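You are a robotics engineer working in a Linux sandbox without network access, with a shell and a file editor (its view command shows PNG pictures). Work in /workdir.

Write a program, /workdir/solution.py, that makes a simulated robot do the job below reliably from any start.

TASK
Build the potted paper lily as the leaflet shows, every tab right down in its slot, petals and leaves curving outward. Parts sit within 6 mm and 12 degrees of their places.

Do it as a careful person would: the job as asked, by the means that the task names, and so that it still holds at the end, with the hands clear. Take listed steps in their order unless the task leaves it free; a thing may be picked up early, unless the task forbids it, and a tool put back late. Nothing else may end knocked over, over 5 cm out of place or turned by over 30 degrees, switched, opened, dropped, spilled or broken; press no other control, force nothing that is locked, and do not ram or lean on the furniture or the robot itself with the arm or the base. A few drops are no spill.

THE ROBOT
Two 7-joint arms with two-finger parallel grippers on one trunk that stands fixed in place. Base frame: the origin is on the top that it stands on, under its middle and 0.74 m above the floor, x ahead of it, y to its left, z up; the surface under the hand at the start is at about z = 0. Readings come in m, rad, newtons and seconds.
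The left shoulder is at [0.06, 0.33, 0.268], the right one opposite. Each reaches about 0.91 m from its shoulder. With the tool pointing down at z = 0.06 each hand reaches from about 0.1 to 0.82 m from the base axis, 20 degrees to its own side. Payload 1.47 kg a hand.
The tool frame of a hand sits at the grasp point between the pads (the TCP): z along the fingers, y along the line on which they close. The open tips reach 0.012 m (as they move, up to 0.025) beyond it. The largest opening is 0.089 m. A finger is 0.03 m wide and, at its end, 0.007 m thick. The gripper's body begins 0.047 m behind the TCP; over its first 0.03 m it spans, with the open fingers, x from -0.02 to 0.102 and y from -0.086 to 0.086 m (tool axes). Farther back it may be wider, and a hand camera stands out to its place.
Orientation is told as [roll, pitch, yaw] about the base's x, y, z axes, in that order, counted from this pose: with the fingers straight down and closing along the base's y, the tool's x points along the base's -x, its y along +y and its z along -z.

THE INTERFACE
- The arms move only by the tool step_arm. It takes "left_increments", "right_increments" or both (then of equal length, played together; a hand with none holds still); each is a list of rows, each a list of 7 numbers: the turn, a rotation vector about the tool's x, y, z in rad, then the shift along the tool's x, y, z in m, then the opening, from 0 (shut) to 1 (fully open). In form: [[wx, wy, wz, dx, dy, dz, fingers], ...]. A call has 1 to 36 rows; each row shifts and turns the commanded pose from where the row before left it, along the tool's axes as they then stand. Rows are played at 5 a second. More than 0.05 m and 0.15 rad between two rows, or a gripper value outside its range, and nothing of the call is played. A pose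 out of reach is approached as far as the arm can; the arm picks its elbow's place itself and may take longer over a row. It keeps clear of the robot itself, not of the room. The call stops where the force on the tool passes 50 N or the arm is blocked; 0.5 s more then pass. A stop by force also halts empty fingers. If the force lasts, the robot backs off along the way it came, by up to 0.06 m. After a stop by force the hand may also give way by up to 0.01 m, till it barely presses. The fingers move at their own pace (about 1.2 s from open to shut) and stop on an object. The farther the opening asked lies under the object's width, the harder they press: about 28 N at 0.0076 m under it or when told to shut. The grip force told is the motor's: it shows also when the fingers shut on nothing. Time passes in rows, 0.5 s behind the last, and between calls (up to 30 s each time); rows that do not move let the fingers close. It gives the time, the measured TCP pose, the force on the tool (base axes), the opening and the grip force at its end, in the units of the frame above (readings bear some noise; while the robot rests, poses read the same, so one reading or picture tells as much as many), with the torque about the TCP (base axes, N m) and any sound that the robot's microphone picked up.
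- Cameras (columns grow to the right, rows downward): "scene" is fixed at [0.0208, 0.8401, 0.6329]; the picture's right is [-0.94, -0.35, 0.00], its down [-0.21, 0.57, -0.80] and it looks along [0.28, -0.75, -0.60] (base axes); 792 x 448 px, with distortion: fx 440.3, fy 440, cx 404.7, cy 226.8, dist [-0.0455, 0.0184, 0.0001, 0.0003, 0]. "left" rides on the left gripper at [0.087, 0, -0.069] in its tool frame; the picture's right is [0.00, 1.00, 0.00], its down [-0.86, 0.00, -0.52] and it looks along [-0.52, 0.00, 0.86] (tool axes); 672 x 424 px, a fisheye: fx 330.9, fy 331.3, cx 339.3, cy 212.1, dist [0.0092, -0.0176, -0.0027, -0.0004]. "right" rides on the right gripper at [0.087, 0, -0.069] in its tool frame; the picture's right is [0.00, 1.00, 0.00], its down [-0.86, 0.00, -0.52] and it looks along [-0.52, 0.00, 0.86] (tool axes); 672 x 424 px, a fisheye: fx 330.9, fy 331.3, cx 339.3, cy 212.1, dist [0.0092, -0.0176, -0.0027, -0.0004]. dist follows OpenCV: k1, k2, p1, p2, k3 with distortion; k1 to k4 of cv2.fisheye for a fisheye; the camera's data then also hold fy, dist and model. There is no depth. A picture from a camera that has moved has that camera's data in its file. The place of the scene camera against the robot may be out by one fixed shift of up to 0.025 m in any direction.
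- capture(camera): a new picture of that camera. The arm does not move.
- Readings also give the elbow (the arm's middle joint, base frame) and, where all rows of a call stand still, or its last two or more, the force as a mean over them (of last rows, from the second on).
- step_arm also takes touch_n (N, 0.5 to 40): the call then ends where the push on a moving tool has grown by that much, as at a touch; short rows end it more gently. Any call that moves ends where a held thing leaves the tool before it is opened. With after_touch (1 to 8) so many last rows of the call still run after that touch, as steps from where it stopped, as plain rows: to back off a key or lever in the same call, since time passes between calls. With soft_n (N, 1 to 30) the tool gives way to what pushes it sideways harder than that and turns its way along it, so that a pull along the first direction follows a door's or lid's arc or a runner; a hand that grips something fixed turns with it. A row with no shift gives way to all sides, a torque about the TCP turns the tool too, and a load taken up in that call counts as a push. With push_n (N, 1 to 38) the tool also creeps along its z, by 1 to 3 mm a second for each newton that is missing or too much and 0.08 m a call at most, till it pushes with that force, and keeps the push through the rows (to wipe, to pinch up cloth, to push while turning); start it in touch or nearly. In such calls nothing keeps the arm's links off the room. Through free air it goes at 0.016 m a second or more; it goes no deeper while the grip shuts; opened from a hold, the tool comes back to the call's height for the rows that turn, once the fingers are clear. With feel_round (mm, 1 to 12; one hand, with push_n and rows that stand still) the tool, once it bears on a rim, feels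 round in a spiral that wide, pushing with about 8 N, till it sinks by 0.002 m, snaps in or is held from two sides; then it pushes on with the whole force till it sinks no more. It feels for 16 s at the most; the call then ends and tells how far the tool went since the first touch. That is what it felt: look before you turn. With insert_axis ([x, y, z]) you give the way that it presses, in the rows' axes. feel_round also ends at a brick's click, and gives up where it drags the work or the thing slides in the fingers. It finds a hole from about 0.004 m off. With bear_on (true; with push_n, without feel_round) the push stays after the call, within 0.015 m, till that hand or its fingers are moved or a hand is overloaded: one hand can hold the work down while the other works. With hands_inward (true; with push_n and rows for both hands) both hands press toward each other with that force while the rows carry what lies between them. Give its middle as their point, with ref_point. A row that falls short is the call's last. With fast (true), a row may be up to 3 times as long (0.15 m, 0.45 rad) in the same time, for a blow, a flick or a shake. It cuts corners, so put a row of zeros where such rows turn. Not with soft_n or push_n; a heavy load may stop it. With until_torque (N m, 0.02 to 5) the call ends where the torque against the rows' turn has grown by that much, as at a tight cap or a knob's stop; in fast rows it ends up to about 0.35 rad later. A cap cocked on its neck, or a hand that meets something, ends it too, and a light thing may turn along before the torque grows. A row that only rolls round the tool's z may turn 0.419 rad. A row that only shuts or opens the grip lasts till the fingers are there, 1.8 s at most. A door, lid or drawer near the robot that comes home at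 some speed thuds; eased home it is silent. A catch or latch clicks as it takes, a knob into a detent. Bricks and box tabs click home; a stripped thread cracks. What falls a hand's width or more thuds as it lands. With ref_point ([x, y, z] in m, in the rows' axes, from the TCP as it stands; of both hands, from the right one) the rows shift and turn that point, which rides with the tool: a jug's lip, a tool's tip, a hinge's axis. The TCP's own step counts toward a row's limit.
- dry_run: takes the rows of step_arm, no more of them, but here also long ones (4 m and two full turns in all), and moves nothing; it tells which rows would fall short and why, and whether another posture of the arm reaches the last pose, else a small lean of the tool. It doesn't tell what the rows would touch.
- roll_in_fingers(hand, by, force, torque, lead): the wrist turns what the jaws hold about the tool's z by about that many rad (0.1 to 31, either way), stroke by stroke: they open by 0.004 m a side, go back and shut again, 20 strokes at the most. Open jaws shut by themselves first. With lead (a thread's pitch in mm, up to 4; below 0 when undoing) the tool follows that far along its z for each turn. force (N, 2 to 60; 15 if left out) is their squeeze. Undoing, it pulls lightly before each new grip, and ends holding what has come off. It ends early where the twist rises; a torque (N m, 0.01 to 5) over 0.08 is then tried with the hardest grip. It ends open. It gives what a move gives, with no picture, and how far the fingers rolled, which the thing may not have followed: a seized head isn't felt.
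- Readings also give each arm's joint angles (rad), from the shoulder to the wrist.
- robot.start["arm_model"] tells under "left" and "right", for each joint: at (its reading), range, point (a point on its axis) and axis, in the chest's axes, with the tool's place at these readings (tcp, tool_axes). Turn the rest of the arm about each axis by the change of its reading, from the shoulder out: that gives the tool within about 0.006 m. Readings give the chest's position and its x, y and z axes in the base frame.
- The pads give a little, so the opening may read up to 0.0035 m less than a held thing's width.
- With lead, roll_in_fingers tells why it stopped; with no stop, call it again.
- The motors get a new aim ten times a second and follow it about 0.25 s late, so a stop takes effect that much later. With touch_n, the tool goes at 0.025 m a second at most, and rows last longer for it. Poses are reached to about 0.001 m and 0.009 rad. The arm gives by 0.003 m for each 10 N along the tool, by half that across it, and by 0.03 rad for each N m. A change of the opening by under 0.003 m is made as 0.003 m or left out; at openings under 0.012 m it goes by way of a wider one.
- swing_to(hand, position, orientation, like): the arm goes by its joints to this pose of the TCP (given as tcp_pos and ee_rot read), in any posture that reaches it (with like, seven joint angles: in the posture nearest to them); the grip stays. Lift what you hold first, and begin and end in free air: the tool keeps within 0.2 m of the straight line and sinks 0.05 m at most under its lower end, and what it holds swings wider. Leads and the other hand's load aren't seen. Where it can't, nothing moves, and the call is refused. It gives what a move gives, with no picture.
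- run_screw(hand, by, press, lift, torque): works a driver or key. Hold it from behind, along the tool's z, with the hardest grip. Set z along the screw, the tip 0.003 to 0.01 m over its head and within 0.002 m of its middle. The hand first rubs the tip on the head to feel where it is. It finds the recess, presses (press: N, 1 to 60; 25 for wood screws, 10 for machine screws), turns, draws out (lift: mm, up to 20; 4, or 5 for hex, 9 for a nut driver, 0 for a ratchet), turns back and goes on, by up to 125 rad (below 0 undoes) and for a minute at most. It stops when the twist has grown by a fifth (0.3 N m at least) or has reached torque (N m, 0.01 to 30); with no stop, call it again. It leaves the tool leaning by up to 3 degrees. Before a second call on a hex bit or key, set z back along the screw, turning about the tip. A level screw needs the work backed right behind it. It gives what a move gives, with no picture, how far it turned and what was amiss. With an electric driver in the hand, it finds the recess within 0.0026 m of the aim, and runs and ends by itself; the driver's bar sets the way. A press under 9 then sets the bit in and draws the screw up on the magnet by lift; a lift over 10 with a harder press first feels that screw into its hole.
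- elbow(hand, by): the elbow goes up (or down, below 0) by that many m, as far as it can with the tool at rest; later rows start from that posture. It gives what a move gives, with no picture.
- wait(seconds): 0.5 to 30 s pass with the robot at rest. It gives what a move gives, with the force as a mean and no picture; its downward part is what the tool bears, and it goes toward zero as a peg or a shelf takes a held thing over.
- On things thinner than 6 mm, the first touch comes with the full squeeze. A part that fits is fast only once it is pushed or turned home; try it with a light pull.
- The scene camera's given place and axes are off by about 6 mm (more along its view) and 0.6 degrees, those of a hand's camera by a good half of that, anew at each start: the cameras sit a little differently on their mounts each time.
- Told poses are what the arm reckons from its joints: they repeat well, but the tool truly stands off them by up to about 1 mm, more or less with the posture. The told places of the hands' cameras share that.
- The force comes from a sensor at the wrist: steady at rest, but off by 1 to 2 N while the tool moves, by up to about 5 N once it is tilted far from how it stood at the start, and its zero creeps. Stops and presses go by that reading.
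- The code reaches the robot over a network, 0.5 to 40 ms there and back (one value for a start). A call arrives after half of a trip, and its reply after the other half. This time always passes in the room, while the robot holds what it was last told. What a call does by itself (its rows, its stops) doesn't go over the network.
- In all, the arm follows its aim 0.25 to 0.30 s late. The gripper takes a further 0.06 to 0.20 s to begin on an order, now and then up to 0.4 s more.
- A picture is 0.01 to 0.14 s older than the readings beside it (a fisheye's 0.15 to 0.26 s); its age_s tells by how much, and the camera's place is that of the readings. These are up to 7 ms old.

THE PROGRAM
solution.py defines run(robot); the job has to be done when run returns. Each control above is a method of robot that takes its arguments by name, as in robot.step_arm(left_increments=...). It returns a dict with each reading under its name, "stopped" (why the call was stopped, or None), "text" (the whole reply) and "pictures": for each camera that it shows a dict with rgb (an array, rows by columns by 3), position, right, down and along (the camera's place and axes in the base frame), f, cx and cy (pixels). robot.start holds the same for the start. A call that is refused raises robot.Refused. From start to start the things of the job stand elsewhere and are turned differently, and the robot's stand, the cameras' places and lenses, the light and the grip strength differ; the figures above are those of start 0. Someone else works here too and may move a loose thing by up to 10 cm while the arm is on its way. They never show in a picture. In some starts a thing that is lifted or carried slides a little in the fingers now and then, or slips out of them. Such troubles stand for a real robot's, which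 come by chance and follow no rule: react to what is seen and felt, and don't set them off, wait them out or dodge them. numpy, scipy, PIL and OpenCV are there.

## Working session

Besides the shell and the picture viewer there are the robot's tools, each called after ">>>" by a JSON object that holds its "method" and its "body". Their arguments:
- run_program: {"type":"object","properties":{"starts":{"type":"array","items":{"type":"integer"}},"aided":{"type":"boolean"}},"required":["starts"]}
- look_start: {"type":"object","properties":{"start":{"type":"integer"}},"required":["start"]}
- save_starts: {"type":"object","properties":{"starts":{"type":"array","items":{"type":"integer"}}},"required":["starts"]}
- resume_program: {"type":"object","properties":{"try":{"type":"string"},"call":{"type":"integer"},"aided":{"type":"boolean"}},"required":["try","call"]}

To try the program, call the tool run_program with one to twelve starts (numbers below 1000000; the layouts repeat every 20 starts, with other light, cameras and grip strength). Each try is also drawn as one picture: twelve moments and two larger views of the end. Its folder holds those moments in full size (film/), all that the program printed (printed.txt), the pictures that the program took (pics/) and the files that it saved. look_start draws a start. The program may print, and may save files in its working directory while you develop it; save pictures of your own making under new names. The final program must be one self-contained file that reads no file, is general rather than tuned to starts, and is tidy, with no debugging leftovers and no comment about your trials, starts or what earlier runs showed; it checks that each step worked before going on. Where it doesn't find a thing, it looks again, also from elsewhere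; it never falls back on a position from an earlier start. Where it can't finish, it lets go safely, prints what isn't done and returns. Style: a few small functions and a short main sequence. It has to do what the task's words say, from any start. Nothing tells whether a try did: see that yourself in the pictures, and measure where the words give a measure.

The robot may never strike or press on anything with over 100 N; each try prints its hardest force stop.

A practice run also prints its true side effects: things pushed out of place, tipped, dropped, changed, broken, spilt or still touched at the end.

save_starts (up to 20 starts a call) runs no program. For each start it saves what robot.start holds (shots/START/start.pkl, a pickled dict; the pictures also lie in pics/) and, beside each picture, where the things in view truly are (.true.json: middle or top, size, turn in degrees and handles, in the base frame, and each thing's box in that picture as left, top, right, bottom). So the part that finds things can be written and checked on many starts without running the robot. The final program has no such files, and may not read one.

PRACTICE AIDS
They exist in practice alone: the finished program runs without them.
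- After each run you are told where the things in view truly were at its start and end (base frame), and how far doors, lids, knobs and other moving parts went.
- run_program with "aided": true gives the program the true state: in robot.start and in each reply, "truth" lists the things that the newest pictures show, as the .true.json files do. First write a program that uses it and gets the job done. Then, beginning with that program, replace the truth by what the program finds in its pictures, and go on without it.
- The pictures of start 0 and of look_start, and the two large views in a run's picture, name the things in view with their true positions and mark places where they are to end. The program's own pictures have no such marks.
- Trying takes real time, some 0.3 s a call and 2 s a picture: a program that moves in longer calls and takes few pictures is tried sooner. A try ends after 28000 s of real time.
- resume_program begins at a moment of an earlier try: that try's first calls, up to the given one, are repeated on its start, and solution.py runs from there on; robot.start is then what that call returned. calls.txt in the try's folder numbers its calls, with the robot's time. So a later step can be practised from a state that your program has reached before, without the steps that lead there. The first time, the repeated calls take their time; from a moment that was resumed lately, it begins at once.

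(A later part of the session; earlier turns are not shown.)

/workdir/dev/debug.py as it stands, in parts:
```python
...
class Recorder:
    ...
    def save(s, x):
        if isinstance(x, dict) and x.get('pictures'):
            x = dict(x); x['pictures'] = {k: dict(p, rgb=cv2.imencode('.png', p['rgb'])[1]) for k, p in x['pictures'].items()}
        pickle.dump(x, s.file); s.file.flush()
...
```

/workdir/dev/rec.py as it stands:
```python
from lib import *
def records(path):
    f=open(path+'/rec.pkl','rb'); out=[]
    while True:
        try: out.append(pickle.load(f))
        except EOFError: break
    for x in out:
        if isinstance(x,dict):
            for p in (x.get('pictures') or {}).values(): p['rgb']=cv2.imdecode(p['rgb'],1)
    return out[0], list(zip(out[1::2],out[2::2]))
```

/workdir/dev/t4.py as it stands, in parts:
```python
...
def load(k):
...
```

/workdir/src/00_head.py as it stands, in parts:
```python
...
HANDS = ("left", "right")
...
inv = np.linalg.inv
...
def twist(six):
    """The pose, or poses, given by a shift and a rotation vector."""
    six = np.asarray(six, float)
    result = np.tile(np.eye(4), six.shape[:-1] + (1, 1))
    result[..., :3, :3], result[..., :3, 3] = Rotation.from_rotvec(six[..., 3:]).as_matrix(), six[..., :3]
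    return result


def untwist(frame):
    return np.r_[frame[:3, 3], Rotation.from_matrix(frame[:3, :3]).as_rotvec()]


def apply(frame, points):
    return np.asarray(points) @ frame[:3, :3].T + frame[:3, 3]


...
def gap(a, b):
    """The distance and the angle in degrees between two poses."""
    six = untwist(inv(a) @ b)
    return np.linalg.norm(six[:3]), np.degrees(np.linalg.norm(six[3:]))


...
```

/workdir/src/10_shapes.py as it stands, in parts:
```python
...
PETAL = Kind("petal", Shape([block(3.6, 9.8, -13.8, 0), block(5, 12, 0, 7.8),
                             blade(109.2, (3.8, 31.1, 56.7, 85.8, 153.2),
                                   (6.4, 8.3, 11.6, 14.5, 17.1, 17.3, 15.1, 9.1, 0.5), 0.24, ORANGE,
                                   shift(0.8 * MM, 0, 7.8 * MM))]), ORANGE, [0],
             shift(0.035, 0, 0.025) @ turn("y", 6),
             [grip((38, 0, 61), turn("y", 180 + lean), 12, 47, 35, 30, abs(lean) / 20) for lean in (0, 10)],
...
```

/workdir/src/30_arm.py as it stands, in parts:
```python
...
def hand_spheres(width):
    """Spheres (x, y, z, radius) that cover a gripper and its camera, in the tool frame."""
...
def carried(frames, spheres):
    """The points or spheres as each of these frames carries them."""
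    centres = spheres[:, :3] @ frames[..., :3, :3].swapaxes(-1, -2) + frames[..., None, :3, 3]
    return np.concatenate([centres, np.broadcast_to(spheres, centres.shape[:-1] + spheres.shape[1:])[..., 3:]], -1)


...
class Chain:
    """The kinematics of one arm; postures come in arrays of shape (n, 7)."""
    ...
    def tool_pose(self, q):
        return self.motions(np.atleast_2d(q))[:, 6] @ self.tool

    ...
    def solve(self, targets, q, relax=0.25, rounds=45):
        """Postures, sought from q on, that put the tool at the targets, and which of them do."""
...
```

```bash
cd /workdir/dev && cat > t18.py <<'E'
from rec import *
np.set_printoptions(precision=2,suppress=True,linewidth=220)
out=[]
for d in ['../runs/014_start18']+glob.glob('../runs/012*')+glob.glob('../runs/009*'):
    s,R=records(d); rd=dict(s); s0=pickle.load(open('../runs/012_start18/rec.pkl','rb')) if '014' in d else s; C={h:Chain(s0,h) for h in HANDS}
    for i,((name,kw),r) in enumerate(R):
        bad=isinstance(r,str)
        if '014' in d and name=='step_arm': break
        if name=='swing_to' and rd[kw['hand']+'_grasp_force']>2:
            h=kw['hand']; q0=np.array(rd[h+'_joint angles']); q1=np.array(kw['like']); c=C[h]; u=np.linspace(0,1,15)
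            T=c.tool_pose(q0+u[:,None]*(q1-q0)); six=untwist(inv(T[0])@T[-1]); S=T[0]@twist(np.outer(u,six))
            dev=max(gap(a,b)[1] for a,b in zip(T,S)); dp=np.linalg.norm(T[:,:3,3]-S[:,:3,3],axis=1).max()
            q=q0[None]; jump=0
            for t in (T[0]@twist(np.outer(np.linspace(0,1,25),six))):
                qn,ok=c.solve(t[None],q,0,6); jump=max(jump,np.abs(qn-q).max()); q=qn
            tilt=np.degrees(np.arccos(np.clip(T[:,2,:3]@T[0,2,:3],-1,1)))
            out.append([bad,dev,dp*100,gap(T[0],T[-1])[1],tilt.max()-tilt[-1],jump,np.abs(q[0]-q1).max(),np.abs(q1-q0).max(),0 if bad else r['clock']-rd['clock'],q0[5],q1[5]])
        if not bad: rd.update(r)
A=np.array(out); np.save('/tmp/l.npy',A); print('bad dev dp rot overtilt jump endmiss dq t q6 q6')
print(A[A[:,0]==1]); G=A[A[:,0]==0]; print(len(G)); print(G[np.argsort(-G[:,6])[:14]]); print(G.max(0))
E
python3 t18.py
```

```text
bad dev dp rot overtilt jump endmiss dq t q6 q6
[[  1.     4.19   2.61  59.9    0.     0.08   0.9    0.66   0.    -0.64  -0.06]
 [  1.     5.3    4.69  66.86   0.     0.08   1.18   0.74   0.    -0.64   0.1 ]
 [  1.    10.31   6.58  76.85   0.     0.1    1.87   1.05   0.    -0.64   0.41]
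 [  1.     0.04   6.89  85.71   0.     0.11   1.46   1.48   0.    -0.65   0.83]
 [  1.    13.84   6.82 125.07   0.     0.14   1.22   1.21   0.    -0.65  -0.1 ]
 [  1.     3.97  10.2  110.89   0.     0.09   0.4    0.85   0.    -0.65  -0.14]
 [  1.     5.4   15.53 127.43   0.     0.17   2.16   1.84   0.    -0.65   1.19]
 [  1.     9.56  10.38  95.85   0.     0.19   2.4    1.52   0.    -0.65   0.2 ]
 [  1.     2.     2.88  63.19   0.     0.05   0.63   0.56   0.    -0.66  -0.1 ]
 [  1.     5.88   8.9  136.     0.     0.12   0.14   1.5    0.    -0.66   0.07]
 [  1.     6.32   3.78  63.65   0.     0.05   0.85   1.13   0.    -0.65   0.48]
 [  1.    10.87   9.38  76.27   0.     0.2    2.34   1.57   0.    -0.64   0.03]
 [  1.     2.78   9.56 110.9    0.     0.09   0.45   1.16   0.    -0.64   0.52]
 [  1.     6.33  11.23 137.56   0.     0.11   0.76   1.57   0.    -0.64   0.93]
 [  1.    28.42  15.5   90.74   0.     0.1    2.58   1.9    0.    -0.64   0.73]
 [  1.     2.46   9.12  98.86   0.     0.1    2.2    1.9    0.    -0.64   1.26]
 [  1.     5.14   8.85 106.02   0.     0.07   0.31   0.97   0.    -0.65   0.32]
 [  1.     4.51   5.93 109.25   0.     0.12   1.04   0.9    0.    -0.65   0.11]
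 [  1.     6.19   4.15  44.45   0.     0.08   1.19   1.02   0.    -0.65  -0.17]
 [  1.     8.72   4.01  66.83   0.     0.05   0.6    0.97   0.    -0.65   0.12]
 [  1.     0.82   1.21   2.34   0.     0.03   0.04   0.58   0.     1.9    1.97]
 [  1.     7.62   6.32  69.8    0.     0.06   0.57   0.73   0.    -0.76  -0.06]
 [  1.    12.55   7.5   72.51   0.     0.11   0.21   0.98   0.    -1.32  -0.34]
 [  1.     4.55   2.77  60.46   0.     0.08   0.89   0.64   0.    -0.67  -0.06]
 [  1.     5.79   4.96  67.38   0.     0.08   1.18   0.77   0.    -0.67   0.1 ]
 [  1.     5.75   8.67  86.17   0.     0.05   0.05   0.74   0.    -0.67  -0.02]
 [  1.     6.4    8.84  85.69   0.     0.05   0.04   0.78   0.    -0.71  -0.04]
 [  1.     5.07   4.06  47.52   0.     0.09   1.36   1.16   0.    -0.71   0.45]
 [  1.     7.11   9.    85.25   0.     0.06   0.01   0.82   0.    -0.75  -0.06]
 [  1.    13.96   8.36  77.24   0.     0.1    1.85   1.16   0.    -0.75   0.41]
 [  1.    15.67   9.11  78.88   0.     0.11   1.87   1.2    0.    -0.84   0.36]
 [  1.     8.52   4.55  58.84   0.     0.04   0.4    0.89   0.    -1.12  -0.22]
 [  1.    18.47   9.75  67.27   0.22   1.33   1.92   1.13   0.    -1.12   0.01]
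 [  1.     9.61   5.16  99.05   0.     0.05   1.06   1.47   0.    -0.87   0.35]
 [  1.     2.14   1.21  31.79   0.     6.22   5.12   0.5    0.    -0.3    0.16]
 [  1.     8.61   5.4   39.53   0.     6.24   4.6    0.99   0.    -0.3    0.69]]
201
[[ 0.    0.11  3.14 57.12  0.    0.09  1.28  1.01  1.9   0.34 -0.67]
 [ 0.    1.99  3.05 53.84  0.    0.12  1.28  1.04  2.1   0.37 -0.67]
 [ 0.    0.94  4.64 72.05  0.    0.14  1.25  1.16  2.    0.49 -0.67]
 [ 0.    9.55  2.16 51.04  0.    0.04  0.96  0.76  1.8   0.64  1.31]
 [ 0.    0.48  1.78 17.35  0.    0.02  0.76  0.56  2.7  -0.3   0.25]
 [ 0.   34.13  6.08 85.92  0.    0.12  0.66  1.98  3.6   0.93  1.68]
 [ 0.    1.81  2.72 29.08  0.    0.02  0.64  0.88  1.8   1.48  1.54]
 [ 0.    5.72  0.96 37.15  0.    0.03  0.61  0.84  1.7   2.13  1.8 ]
 [ 0.    1.97  4.03 64.54  0.    0.08  0.59  1.76  2.7   1.15  0.93]
 [ 0.    5.26  1.49 25.62  0.    0.02  0.58  0.83  1.7   1.8   1.47]
 [ 0.    4.01  4.67 30.77  0.    0.04  0.55  0.86  2.5   1.55  1.11]
 [ 0.    1.18  1.47 35.88  0.    0.06  0.53  0.56  1.4  -0.65 -0.09]
 [ 0.    3.76  9.19 26.22  0.    0.06  0.5   1.51  2.5   1.69  1.41]
 [ 0.    1.81  0.65 33.    0.    0.02  0.44  0.59  1.5   0.77  0.72]]
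[  0.    34.13  15.97 164.91   1.92   0.16   1.28   2.49   6.7    2.13   2.14]
```

```bash
cd /workdir/dev && cat > t19.py <<'E'
from rec import *
np.set_printoptions(precision=2,suppress=True,linewidth=220)
s0,R0=records('../runs/012_start18'); c=Chain(s0,'right')
parts=pickle.load(open('../runs/011_start18/room.pkl','rb'))[2]; P=min((f for n,f in parts),key=lambda f:np.linalg.norm(apply(f,PETAL.shape.middle)[:2]-(.132,-.499)))
r=R0[387][1]; hold=inv(c.tool_pose(np.array(r['right_joint angles']))[0])@P; print(hold)
s,R=records('../runs/014_start18'); rd=dict(s); out=[]
for (name,kw),r in R:
    bad=isinstance(r,str)
    if name=='step_arm': break
    q0=np.array(rd['right_joint angles']); q1=np.array(kw['like']); Q=np.linspace(q0,q1,40); T=c.tool_pose(Q)
    cloud=apply(T[0]@hold,PETAL.shape.cloud); S=carried(T,hand_spheres(.0056)); D=cKDTree(cloud).query(S[...,:3])[0]-S[...,3]
    out.append((bad,D[:,-6:-1].min()*1000 if 0 else D[:,-4:].min()*1000,D[:,-17:-4].min()*1000))
    if not bad: rd.update(r)
A=np.array(out); print(np.sort(A[A[:,0]==1,1]).round()); print(np.sort(A[A[:,0]==0,1]).round()); print(np.sort(A[A[:,0]==1,2]).round()); print(np.sort(A[A[:,0]==0,2]).round())
E
python3 t19.py
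```

```text
[[-0.01  0.26 -0.97 -0.  ]
 [ 1.    0.02  0.    0.  ]
 [ 0.02 -0.97 -0.26  0.02]
 [ 0.    0.    0.    1.  ]]
[-13.   0.  10.  22.  29.  33.  34.  34.  41.  42.  45.  47.  60.  68.  74.  78.  91.  92.  99.  99.]
[ 23.  33.  47.  57.  66.  70.  76.  76.  86.  89.  90.  90.  90.  94.  95. 100. 101. 103. 105. 106. 106. 106. 106. 106. 106. 106. 106. 106. 106. 106. 106. 106. 106. 106. 106. 106. 106. 106. 106. 106. 106.]
[10. 11. 11. 15. 15. 18. 19. 20. 24. 24. 27. 35. 37. 38. 40. 41. 42. 43. 44. 49.]
[-4.  9. 10. 22. 22. 24. 29. 31. 42. 43. 43. 44. 44. 44. 44. 49. 51. 51. 52. 52. 52. 53. 55. 55. 55. 56. 56. 56. 56. 56. 56. 56. 56. 56. 56. 56. 56. 56. 56. 56. 56.]
```

```bash
cd /workdir && ls -la . src dev | head -100 && wc -l src/*.py
```

```text
.:
total 120
drwxr-xr-x 10 agent agent  4096 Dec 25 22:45 .
drwxr-xr-x 22 root  root   4096 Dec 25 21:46 ..
drwxr-xr-x  2 agent agent  4096 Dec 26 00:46 __pycache__
drwxr-xr-x  2 agent agent  4096 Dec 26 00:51 dev
drwxr-xr-x  2 agent agent  4096 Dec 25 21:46 pics
drwxr-xr-x 46 agent agent  4096 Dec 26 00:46 runs
drwxr-xr-x 22 agent agent  4096 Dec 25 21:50 shots
-rw-r--r--  1 agent agent 74508 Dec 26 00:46 solution.py
drwxr-xr-x  2 agent agent  4096 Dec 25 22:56 src
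drwxr-xr-x  3 agent agent  4096 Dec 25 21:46 start0
drwxr-xr-x  2 agent agent  4096 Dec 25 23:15 view

dev:
total 220
drwxr-xr-x  2 agent agent 4096 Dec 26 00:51 .
drwxr-xr-x 10 agent agent 4096 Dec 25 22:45 ..
-rwxr-xr-x  1 agent agent  369 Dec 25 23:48 all.sh
-rw-r--r--  1 agent agent 4057 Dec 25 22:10 base.py
-rwxr-xr-x  1 agent agent  366 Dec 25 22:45 build.sh
-rw-r--r--  1 agent agent  280 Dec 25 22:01 cal0.npy
-rw-r--r--  1 agent agent 2099 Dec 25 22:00 cal1.py
-rw-r--r--  1 agent agent 2586 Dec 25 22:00 cal2.py
-rw-r--r--  1 agent agent  216 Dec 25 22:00 cal_pot.npy
-rw-r--r--  1 agent agent  216 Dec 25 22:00 cal_rpot.npy
-rw-r--r--  1 agent agent 1348 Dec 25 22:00 cam.py
-rw-r--r--  1 agent agent 1532 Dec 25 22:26 col.py
-rw-r--r--  1 agent agent  629 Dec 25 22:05 crop.py
-rw-r--r--  1 agent agent 3896 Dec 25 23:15 debug.py
-rw-r--r--  1 agent agent 1528 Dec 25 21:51 e1.py
-rw-r--r--  1 agent agent 1772 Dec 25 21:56 e2.py
-rw-r--r--  1 agent agent 1051 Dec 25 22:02 e3.py
-rw-r--r--  1 agent agent 1989 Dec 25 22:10 e4.py
-rw-r--r--  1 agent agent 1760 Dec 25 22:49 e5.py
-rw-r--r--  1 agent agent  426 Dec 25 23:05 e6.py
-rw-r--r--  1 agent agent 1384 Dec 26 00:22 e7.py
-rw-r--r--  1 agent agent 3284 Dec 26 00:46 e8.py
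-rw-r--r--  1 agent agent 4177 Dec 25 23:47 fake.py
-rw-r--r--  1 agent agent 3253 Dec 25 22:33 fit2.py
-rw-r--r--  1 agent agent  972 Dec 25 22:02 fitpetal.py
-rw-r--r--  1 agent agent 2127 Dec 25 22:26 fitspray.py
-rw-r--r--  1 agent agent 2992 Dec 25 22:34 lib.py
-rw-r--r--  1 agent agent  667 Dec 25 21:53 mont.py
-rw-r--r--  1 agent agent 1818 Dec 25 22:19 ov.py
-rw-r--r--  1 agent agent  296 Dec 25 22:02 petal0.npy
-rw-r--r--  1 agent agent  355 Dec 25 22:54 rec.py
-rw-r--r--  1 agent agent 5485 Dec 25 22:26 shape.py
-rw-r--r--  1 agent agent  352 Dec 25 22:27 spray0.npy
-rw-r--r--  1 agent agent  190 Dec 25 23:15 sub.py
-rw-r--r--  1 agent agent 2206 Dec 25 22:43 t.py
-rw-r--r--  1 agent agent  811 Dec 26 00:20 t10.py
-rw-r--r--  1 agent agent  560 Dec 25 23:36 t11.py
-rw-r--r--  1 agent agent  747 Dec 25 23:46 t12.py
-rw-r--r--  1 agent agent 1094 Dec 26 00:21 t13.py
-rw-r--r--  1 agent agent  853 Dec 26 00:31 t14.py
-rw-r--r--  1 agent agent 1151 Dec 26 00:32 t15.py
-rw-r--r--  1 agent agent  929 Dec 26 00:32 t16.py
-rw-r--r--  1 agent agent  660 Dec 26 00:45 t17.py
-rw-r--r--  1 agent agent 1507 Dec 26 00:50 t18.py
-rw-r--r--  1 agent agent 1065 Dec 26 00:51 t19.py
-rw-r--r--  1 agent agent  822 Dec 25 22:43 t2.py
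-rw-r--r--  1 agent agent  807 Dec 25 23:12 t3.py
-rw-r--r--  1 agent agent 1270 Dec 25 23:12 t4.py
-rw-r--r--  1 agent agent  548 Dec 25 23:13 t5.py
-rw-r--r--  1 agent agent 1379 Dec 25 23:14 t6.py
-rw-r--r--  1 agent agent 1111 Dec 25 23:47 t7.py
-rw-r--r--  1 agent agent 2457 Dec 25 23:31 t8.py
-rw-r--r--  1 agent agent  561 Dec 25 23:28 t9.py

src:
total 92
drwxr-xr-x  2 agent agent  4096 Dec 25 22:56 .
drwxr-xr-x 10 agent agent  4096 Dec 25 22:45 ..
-rw-r--r--  1 agent agent  2316 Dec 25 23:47 00_head.py
-rw-r--r--  1 agent agent  8213 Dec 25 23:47 10_shapes.py
-rw-r--r--  1 agent agent 13909 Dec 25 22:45 20_vision.py
-rw-r--r--  1 agent agent  6067 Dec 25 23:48 30_arm.py
-rw-r--r--  1 agent agent 14693 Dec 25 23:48 40_motion.py
-rw-r--r--  1 agent agent  9005 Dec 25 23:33 50_survey.py
-rw-r--r--  1 agent agent 13113 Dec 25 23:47 60_task.py
   84 src/00_head.py
  168 src/10_shapes.py
  248 src/20_vision.py
  109 src/30_arm.py
  285 src/40_motion.py
  193 src/50_survey.py
  284 src/60_task.py
 1371 total
```

```bash
cd /workdir && cat src/00_head.py src/10_shapes.py
```

```text
"""Builds the potted paper lily of the leaflet: leaf spray, stamen bunch, then twice three petals.

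Parts are found by fitting their outlines in the hand cameras' pictures. Poses are 4 x 4 matrices
in the base frame. A part's own frame has its origin at the shoulder above its tab, z up the stem
and x toward the side to which it curves.
"""
import contextlib
import functools
import itertools
from dataclasses import dataclass

import cv2
import numpy as np
from scipy.interpolate import CubicSpline
from scipy.optimize import least_squares, linear_sum_assignment
from scipy.spatial import cKDTree
from scipy.spatial.distance import cdist
from scipy.spatial.transform import Rotation

MM = 0.001
HANDS = ("left", "right")
OTHER = {"left": "right", "right": "left"}
inv = np.linalg.inv
rng = np.random.default_rng(0)


class Setback(Exception):
    """A step did not work, and may be tried anew."""


class Refusal(Setback):
    """The robot refused a call, and nothing moved."""


# ---------------------------------------------------------------- poses

def pose(place=(0, 0, 0), axes=np.eye(3)):
    result = np.eye(4)
    result[:3, :3], result[:3, 3] = axes, place
    return result


def shift(x=0.0, y=0.0, z=0.0):
    return pose((x, y, z))


def turn(axis, degrees):
    return pose(axes=Rotation.from_euler(axis, degrees, degrees=True).as_matrix())


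def twist(six):
    """The pose, or poses, given by a shift and a rotation vector."""
    six = np.asarray(six, float)
    result = np.tile(np.eye(4), six.shape[:-1] + (1, 1))
    result[..., :3, :3], result[..., :3, 3] = Rotation.from_rotvec(six[..., 3:]).as_matrix(), six[..., :3]
    return result


def untwist(frame):
    return np.r_[frame[:3, 3], Rotation.from_matrix(frame[:3, :3]).as_rotvec()]


def apply(frame, points):
    return np.asarray(points) @ frame[:3, :3].T + frame[:3, 3]


def unit(vector):
    return np.asarray(vector) / np.linalg.norm(vector, axis=-1, keepdims=True)


def gap(a, b):
    """The distance and the angle in degrees between two poses."""
    six = untwist(inv(a) @ b)
    return np.linalg.norm(six[:3]), np.degrees(np.linalg.norm(six[3:]))


def heading(frame):
    return np.degrees(np.arctan2(frame[1, 0], frame[0, 0]))


DOWN = turn("y", 180)
CAMERA = shift(0.087, 0, -0.069) @ turn("y", -31.1) @ turn("z", 90)


# ---------------------------------------------------------------- the kit

ORANGE, GREEN, PALE, WOOD, MAT = range(5)


def loft(rings, colour):
    """A closed mesh (vertices, faces, the vertices' colours) over rings of points."""
    rings = np.array(rings, float)
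    size = rings.shape[1]
    ends = rings[[0, -1]].mean(1, keepdims=True).repeat(size, 1)
    vertices = np.concatenate([ends[:1], rings, ends[1:]]).reshape(-1, 3)
    a = np.arange(len(vertices) - size)
    b = a - a % size + (a + 1) % size
    return vertices, np.vstack([np.c_[a, b, b + size], np.c_[a, b + size, a + size]]), np.full(len(vertices), colour)


def block(thickness, width, bottom, top):
    corners = np.array([(1, 1), (-1, 1), (-1, -1), (1, -1)]) * (thickness / 2, width / 2)
    return loft([np.c_[corners, np.full(4, z)] * MM for z in np.linspace(bottom, top, 4)], GREEN)


def rod(heights, radii, colour, frame=np.eye(4), sides=12):
    around = np.arange(sides) * 2 * np.pi / sides
    return loft([apply(frame, np.c_[r * np.cos(around), r * np.sin(around), np.full(sides, z)] * MM)
                 for z, r in zip(heights, radii)], colour)


def blade(length, slopes, widths, cup, colour, frame):
    """A paper blade that arches toward +x; its slopes and half widths are given at even steps."""
    along = np.linspace(0, 1, 28)
    slope, half = (CubicSpline(np.linspace(0, 1, len(v)), v)(along)[:, None] for v in (np.radians(slopes), widths))
    steps = (slope[1:] + slope[:-1]) / 2
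    x, z = (np.vstack([[0], np.cumsum(f(steps), 0)]) * length / len(steps) for f in (np.sin, np.cos))
    across = np.array([-1, -0.5, 0, 0.5, 1, 1, 0.5, 0, -0.5, -1])
    rise = cup * half * across ** 2 + np.repeat([0.2, -0.2], 5)
    rings = np.stack([x - rise * np.cos(slope), half * across, z + rise * np.sin(slope)], -1)
    return loft(apply(frame, rings * MM), colour)


class Shape:
    """A mesh, and points spread evenly over it."""

    def __init__(self, meshes):
        offsets = np.cumsum([0] + [len(mesh[0]) for mesh in meshes])
        self.vertices = np.vstack([mesh[0] for mesh in meshes])
        self.faces = np.vstack([mesh[1] + offset for mesh, offset in zip(meshes, offsets)])
        self.colours = np.concatenate([mesh[2] for mesh in meshes])
        a, b, c = self.vertices[self.faces].swapaxes(0, 1)
        normals = np.cross(b - a, c - a)
        areas = np.cumsum(np.linalg.norm(normals, axis=1))
        picked = np.searchsorted(areas, (np.arange(160) + 0.5) / 160 * areas[-1])
        self.dots, self.normals = ((a + b + c) / 3)[picked], unit(normals[picked])
        self.dot_colours = self.colours[self.faces[picked, 0]]
        self.middle = self.dots.mean(0)
        cloud = np.vstack([self.vertices, (a + b + c) / 3])
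        self.cloud = cloud[np.unique(np.round(cloud / (2.5 * MM)), axis=0, return_index=True)[1]]
        self.tree = cKDTree(self.cloud)


@dataclass(eq=False)
class Grip:
    """A way to hold a part: the tool's pose in the part's frame, and the jaws' openings before and in the hold."""
    frame: np.ndarray
    wide: float
    held: float
    asked: float
    cost: float


def grip(point, axes, depth, wide, held, asked, cost):
    """A grip at a point of the part, with the finger tips reaching so deep beyond it."""
    return Grip(shift(*np.multiply(point, MM)) @ axes @ shift(z=depth * MM - finger_tip(held * MM)),
                wide * MM, held * MM, asked * MM, cost)


def stem_grips(height):
    """Grips on the faces of a flat stem, from its end or from either side; the camera is best on the tab's side."""
    ways = itertools.product(range(-105, 106, 15), (90, -90), (0, -12, 12), (4, 1), (18, 13))
    return [grip((0, 0, height - 0.04 * abs(slant)), turn("z", tip) @ turn("x", slant) @ turn("z", roll), depth,
                 wide, 5, 0, abs(tip) / 30 + (4 - depth) / 4 + (18 - wide) / 20 + 0.5 * (slant * roll > 0))
            for slant, roll, tip, depth, wide in ways]


def blade_grips(x, z, slope):
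    """Grips on the faces of a blade, over either edge."""
    ways = itertools.product((-120, -105, -90, -75, -60, 60, 75, 90, 105, 120), (90, -90), (0, -12, 12), (8, 2))
    return [grip((x, 0, z), turn("y", slope) @ turn("z", tip) @ turn("x", slant) @ turn("z", roll), depth, 26, 5, 0,
                 2 + abs(tip) / 30 + (8 - depth) / 8 + abs(abs(slant) - 90) / 60)
            for slant, roll, tip, depth in ways]


@dataclass(eq=False)
class Kind:
    """A kind of part. Final grips allow setting it in its seat; the others serve only to move it.

    Held at hover, a pose in the frame of its seat, it lets the hand's camera see the hole.
    """
    name: str
    shape: Shape
    colour: int
    turns: list
    hover: np.ndarray
    final: list
    others: list

    def passing(self):
        """The grips that leave room for the other hand's final grip."""
        taker = np.vstack([carried(self.final[0].frame @ shift(z=z), hand_spheres(self.final[0].wide)) for z in (-0.03, 0)])
        return [grip for grip in self.others if len(self.turns) == 1
                and sphere_gap(carried(grip.frame, hand_spheres(grip.wide)), taker) > 0.012]


def finger_tip(width):
    """How far the finger tips reach beyond the TCP at this opening."""
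    return np.sqrt(0.055 ** 2 - (width / 2 - 0.009) ** 2) - 0.030


def leaf(length, slopes, side):
    return blade(length, slopes, (4.7, 7.2, 8.45, 8.3, 7, 3.95, 0.6), 0.29, GREEN,
                 shift(0.6 * MM, 0, 15 * MM) @ turn("z", side))


def filament(angle):
    frame = turn("z", angle) @ shift(3.3 * MM, 0, 38.4 * MM) @ turn("y", 14.7)
    return [rod((0, 28.2), (1.2, 1), PALE, frame, 5), rod((28.2, 40.8), (2.35, 2.35), ORANGE, frame, 6)]


def stamen_grips(height, leans, held):
    """Grips across the stamen from all round; rolled by 180 degrees, the camera is on the anthers' side."""
    ways = itertools.product(leans, (180, 0), range(0, 360, 15), (5, 2), (11, 5))
    return [grip((0, 0, height), turn("z", side) @ turn("y", 90 + lean) @ turn("z", roll), depth, held + spare, held,
                 held - 13, abs(lean - leans[0]) / 40 + (180 - roll) / 120 + (5 - depth) / 3 + (11 - spare) / 12)
            for lean, roll, side, depth, spare in ways]


TAB = 14 * MM
PETAL = Kind("petal", Shape([block(3.6, 9.8, -13.8, 0), block(5, 12, 0, 7.8),
                             blade(109.2, (3.8, 31.1, 56.7, 85.8, 153.2),
                                   (6.4, 8.3, 11.6, 14.5, 17.1, 17.3, 15.1, 9.1, 0.5), 0.24, ORANGE,
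                                   shift(0.8 * MM, 0, 7.8 * MM))]), ORANGE, [0],
             shift(0.035, 0, 0.025) @ turn("y", 6),
             [grip((38, 0, 61), turn("y", 180 + lean), 12, 47, 35, 30, abs(lean) / 20) for lean in (0, 10)],
             stem_grips(2) + blade_grips(5, 29, 26) + blade_grips(24, 53, 55) + blade_grips(46, 63, 78))
SPRAY = Kind("leaf spray", Shape([block(3.6, 9.8, -14, 0), block(5, 13.3, 0, 16),
                                  leaf(94, (38.9, 58.6, 81.6, 109.1, 117.2), 0),
                                  *(leaf(81.4, (36, 55.9, 81.5, 111.7, 122.4), side) for side in (30.2, -30.2))]),
             GREEN, [0], shift(0.015, 0, 0.035) @ turn("y", 6),
             [grip((54, 0, 25), DOWN, 9, 85, 70, 63, 0)], stem_grips(3))
STAMEN = Kind("stamen bunch", Shape([rod((-14.5, -13.8, -12, 0, 0, 7, 19, 34, 47.5, 49.5, 78),
                                         (0.6, 2.1, 2.95, 2.95, 6, 6.75, 6.85, 6.4, 6.4, 2, 1.5), PALE),
                                     *(mesh for angle in range(0, 360, 60) for mesh in filament(angle))]),
              PALE, range(0, 360, 15), shift(z=0.032), stamen_grips(28, (15, 0, 30), 13),
              stamen_grips(4, (0, -20, 20), 13) + stamen_grips(70, (0, -20, 20), 30))


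@dataclass(eq=False)
class Seat:
    """A part's place, in the frame of the pot: z up from the table, x toward the slot in the soil."""
    name: str
    kind: Kind
    frame: np.ndarray


HEAD_HEIGHT = 0.121
SEATS = [Seat("leaf spray", SPRAY, shift(0.0375, 0, 0.065)), Seat("stamen bunch", STAMEN, shift(z=HEAD_HEIGHT)),
         *(Seat(f"petal at {angle} degrees", PETAL, turn("z", angle) @ shift(0.0185, 0, HEAD_HEIGHT))
           for angle in (0, 120, 240, 60, 180, 300))]
```

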